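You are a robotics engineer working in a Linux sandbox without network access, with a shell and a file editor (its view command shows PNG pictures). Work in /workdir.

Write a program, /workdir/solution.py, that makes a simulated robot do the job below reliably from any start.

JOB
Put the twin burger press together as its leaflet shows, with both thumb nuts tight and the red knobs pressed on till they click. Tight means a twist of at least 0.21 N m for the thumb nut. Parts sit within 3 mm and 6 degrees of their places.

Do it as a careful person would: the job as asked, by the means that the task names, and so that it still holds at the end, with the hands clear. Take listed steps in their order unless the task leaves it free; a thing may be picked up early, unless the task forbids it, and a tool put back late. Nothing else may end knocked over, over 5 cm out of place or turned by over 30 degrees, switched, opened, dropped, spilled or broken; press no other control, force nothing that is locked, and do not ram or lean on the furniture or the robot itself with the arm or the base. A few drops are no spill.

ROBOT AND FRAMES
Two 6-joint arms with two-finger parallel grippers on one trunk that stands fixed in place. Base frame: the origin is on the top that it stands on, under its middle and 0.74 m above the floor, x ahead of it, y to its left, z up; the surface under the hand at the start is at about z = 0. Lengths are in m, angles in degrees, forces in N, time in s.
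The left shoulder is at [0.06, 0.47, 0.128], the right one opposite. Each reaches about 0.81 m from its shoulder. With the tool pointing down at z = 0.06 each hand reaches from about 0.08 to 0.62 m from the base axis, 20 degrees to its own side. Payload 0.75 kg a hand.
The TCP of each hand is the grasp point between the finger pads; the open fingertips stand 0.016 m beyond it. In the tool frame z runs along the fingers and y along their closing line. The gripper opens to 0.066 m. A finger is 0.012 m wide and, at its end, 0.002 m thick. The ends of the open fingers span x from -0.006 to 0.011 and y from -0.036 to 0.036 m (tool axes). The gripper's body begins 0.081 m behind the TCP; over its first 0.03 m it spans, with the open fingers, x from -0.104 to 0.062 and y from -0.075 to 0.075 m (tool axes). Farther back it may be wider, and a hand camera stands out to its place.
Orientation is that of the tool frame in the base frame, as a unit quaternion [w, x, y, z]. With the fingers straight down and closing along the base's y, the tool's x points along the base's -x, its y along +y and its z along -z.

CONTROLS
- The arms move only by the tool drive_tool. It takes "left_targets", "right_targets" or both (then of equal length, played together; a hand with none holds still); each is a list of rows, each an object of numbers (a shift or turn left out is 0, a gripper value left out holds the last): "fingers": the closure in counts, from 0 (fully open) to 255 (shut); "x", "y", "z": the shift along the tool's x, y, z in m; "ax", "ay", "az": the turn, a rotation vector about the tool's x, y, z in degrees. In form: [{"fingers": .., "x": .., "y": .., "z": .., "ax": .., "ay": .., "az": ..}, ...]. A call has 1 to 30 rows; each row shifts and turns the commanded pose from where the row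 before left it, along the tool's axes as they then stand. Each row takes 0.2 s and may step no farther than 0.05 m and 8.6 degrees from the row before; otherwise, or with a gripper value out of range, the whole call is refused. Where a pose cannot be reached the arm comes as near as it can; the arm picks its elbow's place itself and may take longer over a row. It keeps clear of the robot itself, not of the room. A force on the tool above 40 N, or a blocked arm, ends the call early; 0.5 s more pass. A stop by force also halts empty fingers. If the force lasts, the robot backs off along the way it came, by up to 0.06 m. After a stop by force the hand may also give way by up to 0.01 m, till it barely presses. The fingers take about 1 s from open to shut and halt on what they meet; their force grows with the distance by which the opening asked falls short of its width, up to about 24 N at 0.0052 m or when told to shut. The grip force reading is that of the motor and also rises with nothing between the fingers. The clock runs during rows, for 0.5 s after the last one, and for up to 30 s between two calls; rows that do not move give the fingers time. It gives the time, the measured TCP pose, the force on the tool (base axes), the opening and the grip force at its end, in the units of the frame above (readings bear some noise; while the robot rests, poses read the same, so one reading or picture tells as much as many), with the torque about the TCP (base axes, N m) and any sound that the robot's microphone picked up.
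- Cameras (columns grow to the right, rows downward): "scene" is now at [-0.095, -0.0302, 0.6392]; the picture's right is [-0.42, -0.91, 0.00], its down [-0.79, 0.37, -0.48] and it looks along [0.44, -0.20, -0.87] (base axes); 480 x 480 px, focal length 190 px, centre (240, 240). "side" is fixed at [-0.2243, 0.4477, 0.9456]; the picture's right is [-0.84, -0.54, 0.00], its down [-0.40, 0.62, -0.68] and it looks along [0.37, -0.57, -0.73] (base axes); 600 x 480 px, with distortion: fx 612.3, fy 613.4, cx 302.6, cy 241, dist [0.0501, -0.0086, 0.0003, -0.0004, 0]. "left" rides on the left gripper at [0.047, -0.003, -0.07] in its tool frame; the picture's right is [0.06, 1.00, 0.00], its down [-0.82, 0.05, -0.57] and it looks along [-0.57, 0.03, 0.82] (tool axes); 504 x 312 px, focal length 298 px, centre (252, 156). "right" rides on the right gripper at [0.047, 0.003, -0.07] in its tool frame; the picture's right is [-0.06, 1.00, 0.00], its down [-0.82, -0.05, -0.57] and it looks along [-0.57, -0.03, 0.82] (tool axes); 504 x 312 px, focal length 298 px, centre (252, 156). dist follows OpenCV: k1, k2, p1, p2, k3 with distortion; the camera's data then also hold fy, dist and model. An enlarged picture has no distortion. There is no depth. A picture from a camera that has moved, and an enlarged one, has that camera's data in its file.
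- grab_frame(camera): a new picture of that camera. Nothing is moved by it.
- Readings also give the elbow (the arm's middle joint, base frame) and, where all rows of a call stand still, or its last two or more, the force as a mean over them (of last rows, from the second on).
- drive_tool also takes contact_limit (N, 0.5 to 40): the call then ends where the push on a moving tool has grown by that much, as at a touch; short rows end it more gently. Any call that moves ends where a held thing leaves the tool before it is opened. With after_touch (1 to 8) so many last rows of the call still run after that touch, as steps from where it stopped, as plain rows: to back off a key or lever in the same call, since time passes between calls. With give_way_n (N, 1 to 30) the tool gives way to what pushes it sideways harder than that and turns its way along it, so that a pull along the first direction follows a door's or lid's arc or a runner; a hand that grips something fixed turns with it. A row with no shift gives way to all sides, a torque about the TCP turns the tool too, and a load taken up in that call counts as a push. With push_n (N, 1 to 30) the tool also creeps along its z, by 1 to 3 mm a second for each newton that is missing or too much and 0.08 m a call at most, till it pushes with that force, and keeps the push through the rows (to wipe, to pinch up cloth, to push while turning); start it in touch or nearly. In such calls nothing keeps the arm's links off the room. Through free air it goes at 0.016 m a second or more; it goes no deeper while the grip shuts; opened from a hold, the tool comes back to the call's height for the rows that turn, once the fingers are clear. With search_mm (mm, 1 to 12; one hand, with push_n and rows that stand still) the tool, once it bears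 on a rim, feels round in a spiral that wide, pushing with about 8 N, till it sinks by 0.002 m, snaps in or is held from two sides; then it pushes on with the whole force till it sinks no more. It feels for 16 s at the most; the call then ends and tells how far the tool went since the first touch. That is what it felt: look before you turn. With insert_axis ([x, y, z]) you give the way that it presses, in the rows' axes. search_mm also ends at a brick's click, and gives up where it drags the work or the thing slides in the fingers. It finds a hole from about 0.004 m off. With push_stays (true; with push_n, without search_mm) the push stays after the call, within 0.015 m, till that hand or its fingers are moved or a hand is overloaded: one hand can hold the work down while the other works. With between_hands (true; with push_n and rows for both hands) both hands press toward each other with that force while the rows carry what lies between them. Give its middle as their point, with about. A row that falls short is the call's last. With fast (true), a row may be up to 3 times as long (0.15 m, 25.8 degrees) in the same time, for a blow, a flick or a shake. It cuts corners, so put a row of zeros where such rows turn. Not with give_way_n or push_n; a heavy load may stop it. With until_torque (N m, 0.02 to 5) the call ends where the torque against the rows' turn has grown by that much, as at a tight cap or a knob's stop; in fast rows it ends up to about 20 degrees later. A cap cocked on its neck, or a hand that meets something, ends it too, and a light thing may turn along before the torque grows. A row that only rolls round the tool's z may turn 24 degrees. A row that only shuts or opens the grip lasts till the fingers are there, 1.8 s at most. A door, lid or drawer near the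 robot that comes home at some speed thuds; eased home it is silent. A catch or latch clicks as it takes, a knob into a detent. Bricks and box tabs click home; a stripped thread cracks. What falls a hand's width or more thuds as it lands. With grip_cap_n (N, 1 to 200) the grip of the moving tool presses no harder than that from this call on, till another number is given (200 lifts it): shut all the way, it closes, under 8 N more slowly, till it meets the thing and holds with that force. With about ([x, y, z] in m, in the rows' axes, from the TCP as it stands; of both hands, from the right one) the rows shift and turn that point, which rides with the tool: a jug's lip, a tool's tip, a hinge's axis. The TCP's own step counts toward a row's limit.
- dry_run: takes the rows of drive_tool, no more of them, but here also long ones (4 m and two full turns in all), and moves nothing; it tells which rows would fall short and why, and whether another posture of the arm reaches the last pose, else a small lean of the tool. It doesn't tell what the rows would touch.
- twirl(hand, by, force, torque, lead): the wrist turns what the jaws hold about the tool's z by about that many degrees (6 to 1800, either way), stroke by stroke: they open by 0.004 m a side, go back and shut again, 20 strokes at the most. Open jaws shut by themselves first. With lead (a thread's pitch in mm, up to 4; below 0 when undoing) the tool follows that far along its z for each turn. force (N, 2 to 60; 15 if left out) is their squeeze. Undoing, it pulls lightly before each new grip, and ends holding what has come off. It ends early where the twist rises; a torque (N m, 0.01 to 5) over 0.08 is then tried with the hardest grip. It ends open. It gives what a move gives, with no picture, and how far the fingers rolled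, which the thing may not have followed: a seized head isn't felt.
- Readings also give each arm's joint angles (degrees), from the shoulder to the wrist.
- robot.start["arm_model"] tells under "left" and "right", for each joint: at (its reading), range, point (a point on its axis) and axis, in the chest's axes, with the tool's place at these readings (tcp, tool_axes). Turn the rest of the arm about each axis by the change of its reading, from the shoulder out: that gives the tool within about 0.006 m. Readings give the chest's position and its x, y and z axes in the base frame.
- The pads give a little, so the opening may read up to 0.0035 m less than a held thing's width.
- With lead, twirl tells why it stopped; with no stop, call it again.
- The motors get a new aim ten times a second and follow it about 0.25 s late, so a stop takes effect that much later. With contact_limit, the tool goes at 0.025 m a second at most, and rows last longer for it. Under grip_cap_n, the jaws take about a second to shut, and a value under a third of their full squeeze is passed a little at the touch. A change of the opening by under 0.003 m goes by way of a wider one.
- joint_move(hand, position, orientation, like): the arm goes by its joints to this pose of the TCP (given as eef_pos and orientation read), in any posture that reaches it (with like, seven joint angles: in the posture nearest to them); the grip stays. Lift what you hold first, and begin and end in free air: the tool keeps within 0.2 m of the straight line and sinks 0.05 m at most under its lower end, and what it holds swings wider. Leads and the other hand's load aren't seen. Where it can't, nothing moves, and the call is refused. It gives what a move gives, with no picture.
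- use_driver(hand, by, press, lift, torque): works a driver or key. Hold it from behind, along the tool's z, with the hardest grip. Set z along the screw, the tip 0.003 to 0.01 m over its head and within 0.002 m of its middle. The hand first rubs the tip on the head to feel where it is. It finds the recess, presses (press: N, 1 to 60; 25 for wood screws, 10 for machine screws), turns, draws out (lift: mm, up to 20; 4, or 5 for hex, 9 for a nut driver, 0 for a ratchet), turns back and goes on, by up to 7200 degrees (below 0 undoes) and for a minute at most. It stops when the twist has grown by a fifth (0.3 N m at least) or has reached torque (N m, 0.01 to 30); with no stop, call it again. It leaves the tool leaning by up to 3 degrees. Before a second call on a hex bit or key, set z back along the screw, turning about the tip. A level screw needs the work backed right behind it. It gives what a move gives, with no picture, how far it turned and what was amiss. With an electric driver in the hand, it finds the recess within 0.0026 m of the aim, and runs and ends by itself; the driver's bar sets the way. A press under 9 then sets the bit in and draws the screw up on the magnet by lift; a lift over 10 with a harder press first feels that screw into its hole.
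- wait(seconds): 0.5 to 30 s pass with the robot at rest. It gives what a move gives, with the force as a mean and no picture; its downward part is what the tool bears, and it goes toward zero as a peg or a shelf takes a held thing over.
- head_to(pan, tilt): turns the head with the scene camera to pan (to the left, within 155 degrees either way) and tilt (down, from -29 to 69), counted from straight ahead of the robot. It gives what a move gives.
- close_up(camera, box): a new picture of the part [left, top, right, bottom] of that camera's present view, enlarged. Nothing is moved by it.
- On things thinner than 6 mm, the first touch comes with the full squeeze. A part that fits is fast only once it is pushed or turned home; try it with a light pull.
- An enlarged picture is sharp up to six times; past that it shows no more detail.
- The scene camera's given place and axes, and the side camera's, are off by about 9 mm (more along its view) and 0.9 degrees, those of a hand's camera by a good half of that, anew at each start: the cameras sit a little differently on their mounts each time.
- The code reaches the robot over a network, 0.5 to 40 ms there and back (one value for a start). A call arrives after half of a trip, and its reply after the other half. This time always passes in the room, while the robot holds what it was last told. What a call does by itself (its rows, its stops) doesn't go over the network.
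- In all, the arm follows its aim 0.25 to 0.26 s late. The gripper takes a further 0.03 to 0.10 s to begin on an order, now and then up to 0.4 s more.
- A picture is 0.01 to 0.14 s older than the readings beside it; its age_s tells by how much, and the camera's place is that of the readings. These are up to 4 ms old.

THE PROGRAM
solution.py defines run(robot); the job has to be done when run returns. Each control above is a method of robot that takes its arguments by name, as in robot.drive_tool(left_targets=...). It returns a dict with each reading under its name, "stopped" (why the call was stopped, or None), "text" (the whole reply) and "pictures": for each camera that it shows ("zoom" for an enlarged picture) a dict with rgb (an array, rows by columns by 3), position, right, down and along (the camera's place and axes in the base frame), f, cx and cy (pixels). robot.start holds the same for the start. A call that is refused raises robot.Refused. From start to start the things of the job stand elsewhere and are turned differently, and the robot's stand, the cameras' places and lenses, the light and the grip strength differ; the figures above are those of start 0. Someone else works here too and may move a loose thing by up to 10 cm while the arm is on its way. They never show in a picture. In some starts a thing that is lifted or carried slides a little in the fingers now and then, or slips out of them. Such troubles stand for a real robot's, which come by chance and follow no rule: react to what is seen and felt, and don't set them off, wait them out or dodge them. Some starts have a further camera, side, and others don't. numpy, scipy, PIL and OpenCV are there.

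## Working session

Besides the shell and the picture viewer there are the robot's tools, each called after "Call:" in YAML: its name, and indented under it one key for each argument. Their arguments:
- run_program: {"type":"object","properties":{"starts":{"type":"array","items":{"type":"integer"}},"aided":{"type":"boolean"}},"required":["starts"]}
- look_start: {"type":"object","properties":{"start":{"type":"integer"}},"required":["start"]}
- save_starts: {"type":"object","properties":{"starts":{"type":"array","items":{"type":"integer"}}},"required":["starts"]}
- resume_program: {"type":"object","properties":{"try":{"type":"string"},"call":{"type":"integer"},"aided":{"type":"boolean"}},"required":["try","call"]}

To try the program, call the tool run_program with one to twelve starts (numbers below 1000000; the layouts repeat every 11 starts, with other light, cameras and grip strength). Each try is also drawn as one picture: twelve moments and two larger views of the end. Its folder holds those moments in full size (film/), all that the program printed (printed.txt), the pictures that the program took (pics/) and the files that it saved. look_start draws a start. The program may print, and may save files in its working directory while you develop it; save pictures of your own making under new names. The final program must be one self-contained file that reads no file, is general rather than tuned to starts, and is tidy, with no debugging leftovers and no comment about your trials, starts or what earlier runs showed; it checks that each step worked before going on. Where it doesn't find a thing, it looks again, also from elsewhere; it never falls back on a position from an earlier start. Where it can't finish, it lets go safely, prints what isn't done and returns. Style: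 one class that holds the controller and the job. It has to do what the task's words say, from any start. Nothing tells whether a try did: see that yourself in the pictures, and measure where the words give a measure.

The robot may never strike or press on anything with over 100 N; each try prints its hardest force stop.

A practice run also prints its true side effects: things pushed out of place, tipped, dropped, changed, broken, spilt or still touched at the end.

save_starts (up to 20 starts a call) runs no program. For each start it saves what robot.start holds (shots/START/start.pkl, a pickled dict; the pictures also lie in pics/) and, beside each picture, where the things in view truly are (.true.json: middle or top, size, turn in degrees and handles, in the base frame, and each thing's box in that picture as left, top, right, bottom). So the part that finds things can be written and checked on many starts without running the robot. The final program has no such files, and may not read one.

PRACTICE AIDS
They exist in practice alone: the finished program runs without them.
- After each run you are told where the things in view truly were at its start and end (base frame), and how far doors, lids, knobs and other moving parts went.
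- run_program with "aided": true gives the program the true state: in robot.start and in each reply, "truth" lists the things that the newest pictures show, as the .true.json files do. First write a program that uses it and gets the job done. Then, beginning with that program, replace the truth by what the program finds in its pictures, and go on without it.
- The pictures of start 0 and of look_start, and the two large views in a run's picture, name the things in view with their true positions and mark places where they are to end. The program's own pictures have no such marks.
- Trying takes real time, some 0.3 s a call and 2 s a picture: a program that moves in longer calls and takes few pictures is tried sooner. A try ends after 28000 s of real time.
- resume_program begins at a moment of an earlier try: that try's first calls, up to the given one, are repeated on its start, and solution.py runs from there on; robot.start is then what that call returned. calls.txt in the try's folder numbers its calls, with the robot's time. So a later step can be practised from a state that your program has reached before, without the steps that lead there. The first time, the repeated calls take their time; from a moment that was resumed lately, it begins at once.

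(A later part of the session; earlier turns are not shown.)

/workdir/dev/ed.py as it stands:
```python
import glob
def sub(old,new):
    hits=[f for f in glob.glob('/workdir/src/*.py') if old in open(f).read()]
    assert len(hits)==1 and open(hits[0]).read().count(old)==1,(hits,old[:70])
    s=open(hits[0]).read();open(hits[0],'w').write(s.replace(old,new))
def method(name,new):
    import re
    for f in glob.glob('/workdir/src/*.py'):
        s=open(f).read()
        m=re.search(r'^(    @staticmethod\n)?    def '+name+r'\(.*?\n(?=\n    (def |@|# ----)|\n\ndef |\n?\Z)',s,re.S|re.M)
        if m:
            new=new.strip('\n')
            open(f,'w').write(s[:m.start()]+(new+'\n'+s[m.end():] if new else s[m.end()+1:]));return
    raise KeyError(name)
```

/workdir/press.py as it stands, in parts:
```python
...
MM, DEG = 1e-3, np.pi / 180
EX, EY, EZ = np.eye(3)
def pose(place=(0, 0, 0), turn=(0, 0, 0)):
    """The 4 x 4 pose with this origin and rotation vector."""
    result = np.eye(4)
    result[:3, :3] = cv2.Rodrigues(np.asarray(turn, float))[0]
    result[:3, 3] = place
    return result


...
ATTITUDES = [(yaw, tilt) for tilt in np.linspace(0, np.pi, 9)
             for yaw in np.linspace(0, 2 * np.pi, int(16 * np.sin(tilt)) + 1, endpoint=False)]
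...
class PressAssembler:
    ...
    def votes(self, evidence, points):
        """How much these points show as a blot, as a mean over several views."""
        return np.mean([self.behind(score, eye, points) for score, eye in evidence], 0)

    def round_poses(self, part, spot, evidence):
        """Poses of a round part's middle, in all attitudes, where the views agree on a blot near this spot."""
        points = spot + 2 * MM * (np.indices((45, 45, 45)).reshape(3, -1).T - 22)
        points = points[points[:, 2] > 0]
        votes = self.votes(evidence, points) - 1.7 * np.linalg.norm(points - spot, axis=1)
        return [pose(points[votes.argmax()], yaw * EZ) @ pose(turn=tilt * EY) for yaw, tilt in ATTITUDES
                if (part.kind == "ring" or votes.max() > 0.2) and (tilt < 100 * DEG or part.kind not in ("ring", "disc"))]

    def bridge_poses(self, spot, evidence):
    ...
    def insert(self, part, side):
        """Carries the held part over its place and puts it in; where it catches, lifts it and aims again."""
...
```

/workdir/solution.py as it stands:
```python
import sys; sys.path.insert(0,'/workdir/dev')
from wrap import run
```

```bash
cd /workdir && python3 - <<'E'
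import sys
sys.path.insert(0,'dev')
from ed import *
sub('''        return [pose(points[votes.argmax()], yaw * EZ) @ pose(turn=tilt * EY) for yaw, tilt in ATTITUDES
                if (part.kind == "ring" or votes.max() > 0.2) and (tilt < 100 * DEG or part.kind not in ("ring", "disc"))]
''','''        if part.kind != "ring" and votes.max() <= 0.2:
            return []
        return [pose(points[votes.argmax()], yaw * EZ) @ pose(turn=tilt * EY) for yaw, tilt in ATTITUDES
                if tilt < 100 * DEG or part.kind not in ("ring", "disc")]
''')
E
sh build.sh; awk 'length>120 {print FILENAME": "FNR}' press.py; python3 -m pyflakes press.py 2>&1 | head; cat src/e_job.py
```

```text
python3.13: No module named pyflakes
    # ---- looking round ----

    def clear_left_arm(self):
        left = self.tool_reading("left")
        if left[1, 3] < 0.4:
            aside = pose([0.3 - left[0, 3], 0.47 - left[1, 3], max(0.26 - left[2, 3], 0)]) @ left
            self.call("drive_tool", left_targets=self.rows(left, blend(left, aside, 24)))

    def park(self):
        """Takes the hand up and aside. The robot's aim is set anew there, as rows only ever tell changes."""
        self.travel(pointing([0.34, -0.44, 0.27], 0))
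        if abs(self.lag).max() > 2 * DEG:
            self.restart_aim()
            place, turn, joints = (list(self.reading["right_" + name])
                                   for name in ("eef_pos", "orientation", "joint angles"))
            self.call("joint_move", hand="right", position=place, orientation=turn, like=joints)

    def viewpoint(self, spot, distance, turn, lean, slope):
        """A clear pose, near this turn and lean, from which the hand camera sees the spot between the fingers.

        The greater the slope, the nearer the spot is to the picture's middle.
        """
        options = list(itertools.product(np.arange(-180, 180, 20) * DEG, np.arange(-30, 31, 10) * DEG, (0, 0.05)))
        yaw = heading(spot - SHOULDER) + turn
        tools = [pointing(spot, yaw + round_by, tip, [0.025 - slope * (distance + more), 0, distance + more])
                 for round_by, tip, more in options]
        costs = np.array([abs(round_by) + 3 * abs(tip - lean) + 10 * more for round_by, tip, more in options])
        return self.choose(tools, costs, OPEN, [0, 0, -0.01], load=self.held())

    def look_at(self, spot, distance, turn=0., lean=0., slope=0.3):
        """Takes the hand camera to a viewpoint; False if there is none."""
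        tool = self.viewpoint(spot, distance, turn, lean, slope)
        return tool is not None and self.travel(tool, least_room=0.2)

    def views(self):
        """Pictures of the table: from the head, then from the hand as it passes over it."""
        yield self.head_pictures()
        hints = [thing.last_seen[:3, 3] * [1, 1, 0] for thing in self.missing() if thing.last_seen is not None]
        spots = [np.array([x, y, 0]) for y in (-0.52, -0.28, -0.04) for x in (0.2, 0.42)] + [np.array([0.06, -0.24, 0])]
        for turn, spot in itertools.product((0, np.pi / 2), hints + spots):
            if self.look_at(spot, 0.24, turn):
                yield self.hand_pictures()

    def votes(self, evidence, points):
        """How much these points show as a blot, as a mean over several views."""
        return np.mean([self.behind(score, eye, points) for score, eye in evidence], 0)

    def round_poses(self, part, spot, evidence):
        """Poses of a round part's middle, in all attitudes, where the views agree on a blot near this spot."""
        points = spot + 2 * MM * (np.indices((45, 45, 45)).reshape(3, -1).T - 22)
        points = points[points[:, 2] > 0]
        votes = self.votes(evidence, points) - 1.7 * np.linalg.norm(points - spot, axis=1)
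        if part.kind != "ring" and votes.max() <= 0.2:
            return []
        return [pose(points[votes.argmax()], yaw * EZ) @ pose(turn=tilt * EY) for yaw, tilt in ATTITUDES
                if tilt < 100 * DEG or part.kind not in ("ring", "disc")]

    def bridge_poses(self, spot, evidence):
        """Poses of the bridge's middle, rolled in steps, along the line on which the views agree most."""
        points = spot * [1, 1, 0] + 4 * MM * (np.indices((51, 51, 30)).reshape(3, -1).T - [25, 25, -1])
        points = points[np.argsort(-self.votes(evidence, points))[:400:5]]
        turns = np.array([pose(turn=yaw * EZ) @ pose(turn=pitch * EY)
                          for yaw in np.arange(0, 180, 3) * DEG for pitch in np.arange(-48, 49, 6) * DEG])
        lines = points[:, None, None] + turns[:, None, :3, 0] * np.linspace(-0.2, 0.2, 41)[:, None]
        votes = ndimage.uniform_filter1d(np.where(lines[..., 2] > 0, self.votes(evidence, lines), -1), 21,
                                         mode="constant", cval=-1)
        best = np.unravel_index(votes.argmax(), votes.shape)
        return [pose(lines[best]) @ turns[best[1]] @ pose(shift * MM * EX, roll * DEG * EX)
                for shift in (0, 15, -15, 30, -30) for roll in range(-90, 91, 30) if votes.max() > 0.08]

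    def examine(self, part, spot):
        """Looks at a spot from several sides and fits a part to what lies there, whichever way up."""
        long, evidence, pictures = part.kind == "bridge", [], []
        distance, slope, size = (0.24, 0.6, 0.2) if long else (0.13, 0.3, 1.2 * HANDLING[part.kind].height * MM)
        around = spot + size * np.array([EX, EY, -EX, -EY])
        for turn in np.array([0, 110, -110]) * DEG:
            if self.look_at(spot, distance, turn, slope=slope):
                picture = self.hand_pictures()[0]
                evidence.append(self.unexplained([picture], part))
                pictures.append(self.zoom("right", picture, self.project(picture, self.camera(picture)[0], around), 45))
        if pictures:
            frames = self.bridge_poses(spot, evidence) if long else self.round_poses(part, spot, evidence)
            frames = [frame @ pose(-body_of(part.shape)[0]) for frame in frames]
            share, frame = self.try_poses(pictures, part, frames, FALLEN, long * len(part.shape.edges))
            if share > (CERTAIN["bridge"] if long else 0.68) and self.could_rest(part, frame):
                self.lay(part, frame)
                self.rule_out_empty_ring([picture], part)

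    def could_rest(self, part, frame):
        """Whether something would bear a part in this pose, and neither the room nor its twin is there."""
        hull = apply(frame, part.shape.hull)
        twins = [self.where(other) for other in self.known() if other.kind == part.kind and other is not part]
        return (np.minimum(hull[:, 2], self.distance_to_things(hull, [part])).min() < 6 * MM
                and self.distance_to_room(hull).min() > -6 * MM
                and all(np.linalg.norm((twin - frame)[:3, 3]) > 10 * MM for twin in twins))

    def lay(self, part, frame):
        """Believes a loose part to lie at this pose, or flat on the table if that is nearly the same."""
        if frame[2, 2] > np.cos(25 * DEG) and frame[2, 3] < 5 * MM:
            self.put(part, None, pose(frame[:3, 3] * [1, 1, 0], heading(frame[:3, 0]) * EZ), LYING)
        else:
            self.put(part, None, frame, SLID)

    def search(self):
        """Finds whatever is missing or has been moved.

        What was lost may have fallen over, or onto the press; with some kinds only a close look tells.
        """
        self.park()
        self.table_unchanged()
        views, examined = self.views(), []
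        while self.missing() and (pictures := next(views, None)):
            lost = [part for part in self.parts if part.pose is None and part.last_seen is not None]
            self.find(pictures)
            for part in lost:
                spots = []
                if part.pose is not None and part.kind in ("bridge", "nut", "knob"):
                    spots, part.pose = [self.where(part)[:3, 3] + 0.012 * EZ], None
                for spot in spots + self.blots(pictures, part)[:3] if part.pose is None else []:
                    if part.pose is None and all(np.linalg.norm(spot - other) > 0.012 for other in examined):
                        examined.append(spot)
                        self.examine(part, spot)
        self.map_room()
        if self.base.pose is None:
            raise RuntimeError("the base is nowhere to be seen")

    def survey(self):
        """Gets both arms out of the head's view and finds the parts."""
        self.clear_left_arm()
        self.park()
        self.call("head_to", pan=-30, tilt=54)
        self.first_survey = [self.develop(self.call("grab_frame", camera="scene")["pictures"]["scene"], False)]
        self.first_survey += self.head_pictures()
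        self.find(self.first_survey)
        self.map_room(0.025)

    def calibrate(self):
        """Learns the errors of the arm and the hand camera from the fingers and from views of the base."""
        pictures = []
        for opening in 0.024, OPEN:
            self.grip(opening)
            pictures.append(self.zoom("right", self.hand_pictures()[0], np.array([[120, 40], [385, 195]]), 0))
        if not self.fit(pictures, self.fingers, 0.02, 0.45):
            raise RuntimeError("the hand camera does not show the fingers")
        spot, pictures = self.where(self.base)[:3, 3] + 0.03 * EZ, []
        for turn, lean in (-140, 0), (-70, 15), (0, -15), (0, 20), (70, -10), (140, 0):
            if self.look_at(spot, 0.19, turn * DEG, lean * DEG):
                pictures += self.hand_pictures()
                pictures.append(self.zoom("right", pictures[-1], np.array([[115, 0], [390, 170]]), 0))
        doubt = self.covariance.copy()
        if not self.fit(pictures[::2], self.base, 0.05, 0.6):
            self.forget(self.base)
            raise RuntimeError("the hand camera does not show the base")
        self.covariance += 0.05 * doubt
        self.fit(pictures, self.base, 0.011)
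        self.clutter = None
        self.map_room()

    # ---- taking a part and putting it down ----

    @staticmethod
    def gape(part, spare=18):
        return min(OPEN, (HANDLING[part.kind].width + spare) * MM)

    @staticmethod
    def slant(held):
        """The lean that the hand has when a part that it holds in this pose is upright."""
        return np.arctan2(-held[..., 0, 2], -held[..., 2, 2])

    @staticmethod
    def leans_too_far(part, lean, slack):
        low, high = HANDLING[part.kind].leans
        return (lean / DEG < low - slack) | (lean / DEG > high + slack)

    def overhang(self, part, tool):
        """How far a part reaches back between the fingers of a tool in this pose, from their tips."""
        x, _, z = apply(inverse(tool) @ self.where(part), part.shape.hull).T
        return TIP - z[abs(x) < 0.04].min(initial=TIP)

    def holds_on(self, part, height):
        """Frames about whose y axes the fingers may close on a part at this height, and their costs."""
        frame = self.where(part)
        if part.kind == "bridge":
            options = list(itertools.product((0, 0.03, -0.03, 0.055, -0.055, 0.08, -0.08), (0, np.pi)))
            return [(frame @ pose([shift, 0, height], yaw * EZ), 50 * abs(shift)) for shift, yaw in options]
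        yaws = heading(frame[:3, 3] - SHOULDER) + np.arange(-170, 171, 10) * DEG
        if abs(frame[2, 2]) < 0.97:
            yaws = heading(frame[:3, 2]) + np.array([0, np.pi])
        return [(pose(np.maximum(apply(frame, height * EZ), [-1, -1, 0.0075]), yaw * EZ), 0) for yaw in yaws]

    def grasp_for(self, part):
        """The best pose in which to take a part: across its axis, and as nearly from its top as may be.

        Where room is short, the pads' edges serve instead of their middles.
        """
        frame = self.where(part)
        radial = heading(frame[:3, 3] - SHOULDER)
        grips = HANDLING[part.kind].grip, *HIGH_GRIPS * (part.kind == "plunger")
        for (edge, leeway), grip in itertools.product(np.array([[0, 6], [3.5, 5], [4, 1]]) * MM, grips):
            options = list(itertools.product(self.holds_on(part, (grip + 5) * MM), np.arange(-48, 49, 6) * DEG))
            tools = np.array([hold @ pointing(0.003 * abs(np.sin(lean)) * EZ, 0, lean, PINCH + [edge, 0, -0.005])
                              for (hold, _), lean in options])
            slants = self.slant(inverse(tools) @ frame)
            costs = np.array([cost + 0.15 * abs(wrap(heading(hold[:3, 0]) - radial)) for (hold, cost), _ in options])
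            costs += 3 * abs(slants) + 2 * self.leans_too_far(part, slants, 1)
            retreats = [-tool[:3, 2] * (self.overhang(part, tool) + 0.055) for tool in tools]
            tool = self.choose(tools, costs, self.gape(part), retreats, [part], leeway=leeway)
            if tool is not None:
                return tool
        return None

    def sight(self, part, tool, *doubts):
        """Looks at a part and returns the tool pose, shifted by as much as the part has."""
        before, pinch = self.where(part), apply(tool, PINCH)
        standing = before[2, 2] > 0.999 and before[2, 3] < 3 * MM
        if not self.follow_up(self.hand_pictures(part), part, *doubts, *([LYING] if standing else [SLID, ASKEW])):
            self.forget(part)
            raise RuntimeError(f"the {part.kind} is not where it was")
        change = self.where(part) @ inverse(before)
        return (change if part.kind == "bridge" else pose(apply(change, pinch) - pinch)) @ tool

    def reach_for(self, part):
        """Brings the open fingers round a part, looking at it on the way."""
        self.grip(OPEN)
        for _ in range(3):
            planned = self.grasp_for(part)
            if planned is None:
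                raise RuntimeError(f"there is no way to take the {part.kind}")
            self.travel(planned @ pose(-(self.overhang(part, planned) + 0.055) * EZ))
            tool = self.sight(part, planned)
            if not self.table_unchanged():
                raise RuntimeError("something has been moved")
            if np.linalg.norm((tool - planned)[:3, 3]) < 0.009:
                break
        overhang = self.overhang(part, tool)
        above = pose(-(overhang + 0.01) * EZ)
        self.slide(tool @ above)
        tool = self.sight(part, tool, NUDGED)
        self.grip(self.gape(part))
        self.creep(tool @ above @ pose(0.005 * EZ), 0.006, -tool[:3, 2])
        self.trim(tool @ above, TIP * EZ, 1 * MM, 0.03 * (part.kind == "bridge"))
        if self.creep(tool, np.clip(overhang / 3, 0.005, 0.01), -tool[:3, 2]) > 2.5 * MM:
            raise RuntimeError(f"the fingers met something at the {part.kind}")

    def close_on(self, part):
        frame, width = self.where(part), HANDLING[part.kind].width
        self.grip(0)
        if not (PIN_WIDTH if part.kind == "plunger" else width) - 4.2 < self.opening() / MM < width + 1.8:
            self.forget(part)
            raise RuntimeError(f"the fingers missed the {part.kind}")
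        self.put(part, "hand", frame, (2, 1, 2, 2))
        part.pose[1, 3] = 0

    def draw_out(self, part):
        """Draws the held part away from the arm's foot, under whose rim it would catch when lifted."""
        outline = apply(self.where(part), part.shape.hull)
        overlap = FOOT_RADIUS * MM - np.linalg.norm((outline - SHOULDER)[:, :2], axis=1).min()
        if overlap > 0:
            outward = heading(outline.mean(0) - SHOULDER)
            ways = [apply(pose(turn=(outward + turn) * EZ), overlap / np.cos(turn) * EX) + 0.005 * EZ
                    for turn in np.array([0, 25, -25, 50, -50]) * DEG]
            tools = np.array([pose(way) @ self.where("hand") for way in ways])
< truncated lines 264-447 >
...self.place_of(part.kind, side, height), self.mate_of(part, side)
        if mate is not None and not centred:
            frame[:2, 3] = apply(self.where(mate), HANDLING[mate.kind].height * MM * EZ)[:2]
        return self.tool_for(part, frame)

    def lower_in(self, part, side, offset):
        """Lowers the held part into its place, aiming finely before each narrow fit; False where it catches."""
        handling = HANDLING[part.kind]
        for gate in handling.gates:
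            if self.where(part)[2, 3] > gate * MM:
                tool = pose(offset) @ self.over_place(part, side, gate + 2)
                self.creep(tool, 0.005)
                self.trim(tool, part.pose[:3, 3], 0.55 * MM, 0.06 * (part.kind == "bridge"))
                tool = pose(offset) @ self.over_place(part, side, max(gate - 4, handling.depth))
                if self.creep(tool, 0.003) > 2 * MM:
                    return False
        self.creep(self.over_place(part, side, handling.depth, part.kind == "plunger"), 0.006)
        return True

    def insert(self, part, side):
        """Carries the held part over its place and puts it in; where it catches, lifts it and aims again."""
        handling = HANDLING[part.kind]
        hover = (max(handling.gates[0] + 35, 115) - handling.depth) * MM
        tool = self.release_for(part, self.place_of(part.kind, side, handling.depth), hover)
        if tool is None:
            raise RuntimeError(f"there is no room to put the {part.kind} in")
        self.travel(pose(hover * EZ) @ tool)
        self.line_up(part, side)
        gate = handling.gates[0]
        for offset in 0.7 * MM * np.array([0 * EX, 0 * EX, EX, EY, -EX, -EY]):
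            if self.held_badly(part, 6):
                raise RuntimeError(f"the {part.kind} has shifted in the fingers")
            self.lift_to(self.over_place(part, side, gate + 10))
            self.line_up(part, side)
            if not self.lower_in(part, side, offset) and part.kind == "knob" and self.press_on(search_mm=4):
                return
            self.line_up(part, side)
            if self.in_place(part, side, handling.depth):
                return
            gate = min((gate for gate in handling.gates if gate + 3 > self.where(part)[2, 3] / MM), default=gate)
        raise RuntimeError(f"the {part.kind} does not go in")

    def measure_press(self, *parts):
        """Measures the base by its own edges and those of its parts; gives pictures that show these parts well."""
        for step, part in self.fitted.items():
            if self.in_place(part, step[1]):
                self.put(part, self.base, self.place_of(*step), SEATED)
        pictures = self.hand_pictures(*parts)
        self.follow_up(pictures, self.base, NUDGED, LYING)
        return pictures

    def check_on_press(self, part, side, frame):
        """Measures a part that was left on the press, be it at its place or near this pose."""
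        self.put(part, self.base, self.place_of(part.kind, side), SEATED)
        pictures = self.measure_press(part)
        if not self.follow_up(pictures, part, STEADY, SLID):
            self.guess(pictures, part, self.base, [frame], SLID, 0.65)
        self.rule_out_empty_ring(pictures, part)

    def rule_out_empty_ring(self, pictures, part):
        """Forgets a disc in whose place the base's green shows: the foot of an empty ring has the same outline."""
        if part.kind == "disc" and part.pose is not None:
            view, points = self.table_view(pictures), apply(self.where(part), part.shape.hull * [0.5, 0.5, 1])
            if self.behind(view.green - 0.5 * view.covered, view.eye, points).sum() > 0:
                self.forget(part)

    def reseat(self, ring, side):
        """Sets a ring that rides on the lip of its seat back in, lifting it so little that its filling stays."""
        self.reach_for(ring)
        self.close_on(ring)
        try:
            self.watch(ring)
            self.slide(self.over_place(ring, side, HANDLING["ring"].gates[0] + 2), 0.003)
            self.line_up(ring, side)
            self.lower_in(ring, side, 0 * EX)
        finally:
            self.let_go(ring, self.base)
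        self.put(ring, self.base, self.place_of("ring", side), SEATED)
        self.rise(0.1)

    def mend_rings(self):
        """Looks at the rings from the side, and reseats one that has been pushed up out of its seat."""
        rings = {side: self.fitted["ring", side] for side in (1, -1)}
        for _ in range(3):
            frame = self.where(self.base)
            spot = apply(frame, 0.04 * EZ)
            if self.look_at(spot, 0.13, wrap(heading(frame[:3, 1]) - heading(spot - SHOULDER), np.pi)):
                pictures = self.measure_press(*rings.values())
                for ring in rings.values():
                    self.follow_up(pictures, ring, STEADY, SLID)
            astray = [side for side, ring in rings.items() if not self.in_place(ring, side)]
            if not astray:
                return
            self.reseat(rings[astray[0]], astray[0])

    def stroke_for(self, tool):
        """The widest range of wrist angles through which the hand can turn in this pose."""
        postures = np.tile(solve_arm(tool), (31, 1))
        postures[:, 5] = np.linspace(-150, 150, 31) * DEG
        ranges, count = ndimage.label(self.clearance(postures, OPEN, self.known()) > 0.5)
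        if not count:
            raise RuntimeError("there is no room to turn the nut")
        return postures[ranges == np.bincount(ranges)[1:].argmax() + 1, 5][[0, -1]]

    def grip_nut(self, nut, side):
        """Measures a nut on its stud and takes hold of it right over its axis; gives its way left, in turns."""
        handling, pictures = HANDLING["nut"], self.hand_pictures(nut)
        self.follow_up(pictures, self.base, NUDGED, LYING)
        if not self.follow_up(pictures, nut, (0.3, 1, 0.5, 0), SLID) or not self.on_pin(nut, side):
            raise RuntimeError("the nut is not on its stud")
        height = self.miss(nut, self.place_of("nut", side, 0))[1] / MM
        tool = self.place_of("nut", side, height + handling.grip - 0.5) @ pointing(0, 0, 0, TIP * EZ)
        tool = tool @ pose(turn=heading((inverse(tool) @ self.where("hand"))[:3, 0]) * EZ)
        offset = inverse(tool) @ self.where("hand")
        if offset[2, 3] > 1.5 * MM or np.linalg.norm(turn_of(offset)) > 1.5 * DEG:
            self.lift_to(pose(0.003 * EZ) @ tool)
        self.creep(tool, 0.004)
        self.trim(tool, TIP * EZ, 0.55 * MM)
        self.grip(0)
        if abs(self.opening() / MM - handling.width + 1.2) > 3:
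            raise RuntimeError("the fingers missed the nut")
        return (height - handling.rest) / THREAD

    def snug(self, last):
        """Turns the held nut in ever smaller steps till it is tight (True) or the wrist is at its last angle."""
        twists = [0] * 8
        while self.posture()[5] < last:
            twist = self.roll(np.clip((TWIST - max(twists[-2:])) / 0.013, 3, 20) * DEG)
            twists.append(TWIST if twist is None else twist - DRAG)
            if any(np.mean(twists[-count:]) > TIGHT + JITTER / count for count in (1, 2, 4, 8)):
                return True
        return False

    def tighten(self, nut, side):
        """Runs a nut down its stud stroke by stroke, and tightens it. One that goes stiff early is turned back."""
        first, last = self.stroke_for(self.where("hand"))
        for _ in range(int(14 * 2 * np.pi / (last - first + 0.3))):
            self.roll(first - self.posture()[5])
            free = 2 * np.pi * (self.grip_nut(nut, side) - 1.3)
            if free > 0.5 and self.roll(min(free, last - first), until_torque=TWIST) is None:
                self.roll(first - self.posture()[5])
            tight = free < last - first and self.snug(last)
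            self.grip(self.gape(nut, 12))
            if tight:
                return
        raise RuntimeError("the nut does not come tight")

    def press_on(self, force=25, **options):
        """Presses the held knob down unless it has clicked already; tells whether it has clicked then."""
        if not self.clicked:
            self.call("drive_tool", right_targets=[STILL] * (4 if options else 12), push_n=force, **options)
            self.restart_aim()
        return self.clicked

    def fit_part(self, kind, side, part):
        """Does one step with this part, going on from wherever the part is now."""
        self.clicked = False
        if part.carrier != "hand" and (self.in_place(part, side) or self.on_pin(part, side)):
            self.put(part, self.base, self.where(part), SEATED)
            if kind != "nut" and self.in_place(part, side):
                return
            self.reach_for(part)
            if kind == "knob":
                self.close_on(part)
        else:
            self.take_well(part)
            self.insert(part, side)
        if part.carrier == "hand":
            if kind == "knob" and not self.press_on():
                self.press_on(30)
            self.let_go(part, self.base)
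        if kind == "nut":
            self.tighten(part, side)
        frame = self.where(part)
        self.rise(self.overhang(part, self.where("hand")) + 0.03)
        self.check_on_press(part, side, frame)
        if not self.in_place(part, side):
            raise RuntimeError(f"the {kind} does not sit at its place")

    def free_hand(self, height):
        """Gets the hand clear, if it is empty up to this height, and sets down what it holds."""
        self.drive([STILL] * 4)
        part = self.held()
        if part is not None:
            if self.opening() < 3 * MM or (part.kind == "knob" and self.clicked):
                self.forget(part)
            elif not self.track(self.hand_pictures(part), part):
                self.rise(HANDLING[part.kind].height * MM / 2)
            elif self.in_place(part, 1) or self.in_place(part, -1):
                self.let_go(part, self.base)
        if self.held() is None:
            self.grip(self.opening() + 0.012)
            self.back_off(height)
            self.grip(OPEN)
        else:
            self.back_off()
            if self.base.pose is not None:
                self.set_aside(part)

    def recover(self, kind, side, part):
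        """After a setback: frees the hand, and finds out where everything is.

        A part that has fallen into its twin's empty place stays there.
        """
        self.free_hand(HANDLING[kind].height * MM + 0.02)
        if part is not None and part.pose is None and self.base.pose is not None:
            if np.linalg.norm((part.last_seen - self.place_of(kind, side))[:2, 3]) < (35 + HANDLING[kind].height) * MM:
                self.seek_on_press(part, side)
        self.search()
        if part is not None and part.pose is None and (kind, -side) not in self.fitted:
            self.seek_on_press(part, -side)
            if side and self.in_place(part, -side):
                self.fitted[kind, -side] = part

    def seek_on_press(self, part, side):
        """Looks from two sides whether a part that was lost has come to rest at its place."""
        handling, place = HANDLING[part.kind], self.place_of(part.kind, side)
        frames = [self.place_of(part.kind, side, height) for height in (handling.rest, handling.depth, *handling.gates)]
        self.put(part, self.base, place, ASKEW)
        views = [self.hand_pictures(part) for turn in (0, np.pi / 2)
                 if self.look_at(place[:3, 3] + handling.height * MM * EZ, 0.09, turn)]
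        if any(self.guess(sum(views, []), part, self.base, frames, doubt) for doubt in (SLID, ASKEW)):
            self.rule_out_empty_ring(views[0], part)
        if part.pose is None and part.kind in ("ring", "disc", "plunger"):
            self.examine(part, self.place_of(part.kind, side, handling.gates[0] + 5)[:3, 3])

    def steps_for(self, kind):
        """The steps for parts of one kind, the farther place first, so that none is carried over its fitted twin."""
        frames = np.reshape([self.where(part) for part in self.known() if part.kind == kind], (-1, 4, 4))
        return sorted((step for step in STEPS if step[0] == kind),
                      key=lambda step: -np.linalg.norm((frames - self.place_of(*step))[:, :3, 3], axis=1).sum())

    def choose_part(self, kind, side):
        """The nearest loose part of this kind."""
        loose = [part for part in self.known() if part.kind == kind and part.carrier is None]
        if not loose:
            raise RuntimeError(f"no {kind} is to be seen")
        return min(loose, key=lambda part: np.linalg.norm((self.where(part) - self.place_of(kind, side))[:3, 3]))

    def do_step(self, kind, side):
        """Fits one part, with several attempts."""
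        part = None
        for attempt in range(9):
            try:
                if attempt:
                    self.recover(kind, side, part)
                shaken = attempt > 0 and kind in ("disc", "plunger")
                due = kind in ("plunger", "bridge") and (kind, -side) not in self.fitted
                if (shaken or due) and attempt < 4 and self.held() is None:
                    self.mend_rings()
                if part is None or part.carrier is None or part is self.fitted.get((kind, -side)):
                    part = self.choose_part(kind, side)
                self.fit_part(kind, side, part)
                self.fitted[kind, side] = part
                return
            except self.setbacks as setback:
                print(f"Setback with a {kind}: {setback}.")
        raise RuntimeError(f"the {kind} could not be fitted")

    def get_ready(self):
        for _ in range(3):
            try:
                if self.room is None:
                    self.survey()
                if self.base.pose is None:
                    self.search()
                self.calibrate()
                if self.missing():
                    self.search()
                return
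            except self.setbacks as setback:
                print(f"Setback: {setback}.")
        raise RuntimeError("the robot could not find its bearings")

    def withdraw(self):
        """Puts down whatever the hand holds and takes the hand away."""
        try:
            self.free_hand(0.05)
            self.park()
        except self.setbacks as setback:
            print(f"The hand could not withdraw: {setback}.")

    def assemble(self):
        try:
            self.get_ready()
            for kind in HANDLING:
                for step in self.steps_for(kind):
                    if step not in self.fitted:
                        self.do_step(*step)
        except self.setbacks as setback:
            print(f"Giving up: {setback}.")
        self.withdraw()
        left = [step[0] for step in STEPS if step not in self.fitted or not self.in_place(self.fitted[step], step[1])]
        print(f"Not fitted: {', '.join(left)}." if left else "The press is put together.")


def run(robot):
    PressAssembler(robot).assemble()
```

```bash
cd /workdir && cp press.py solution.py && cp press.py keep_v5.py
```

```text
(no output)
```

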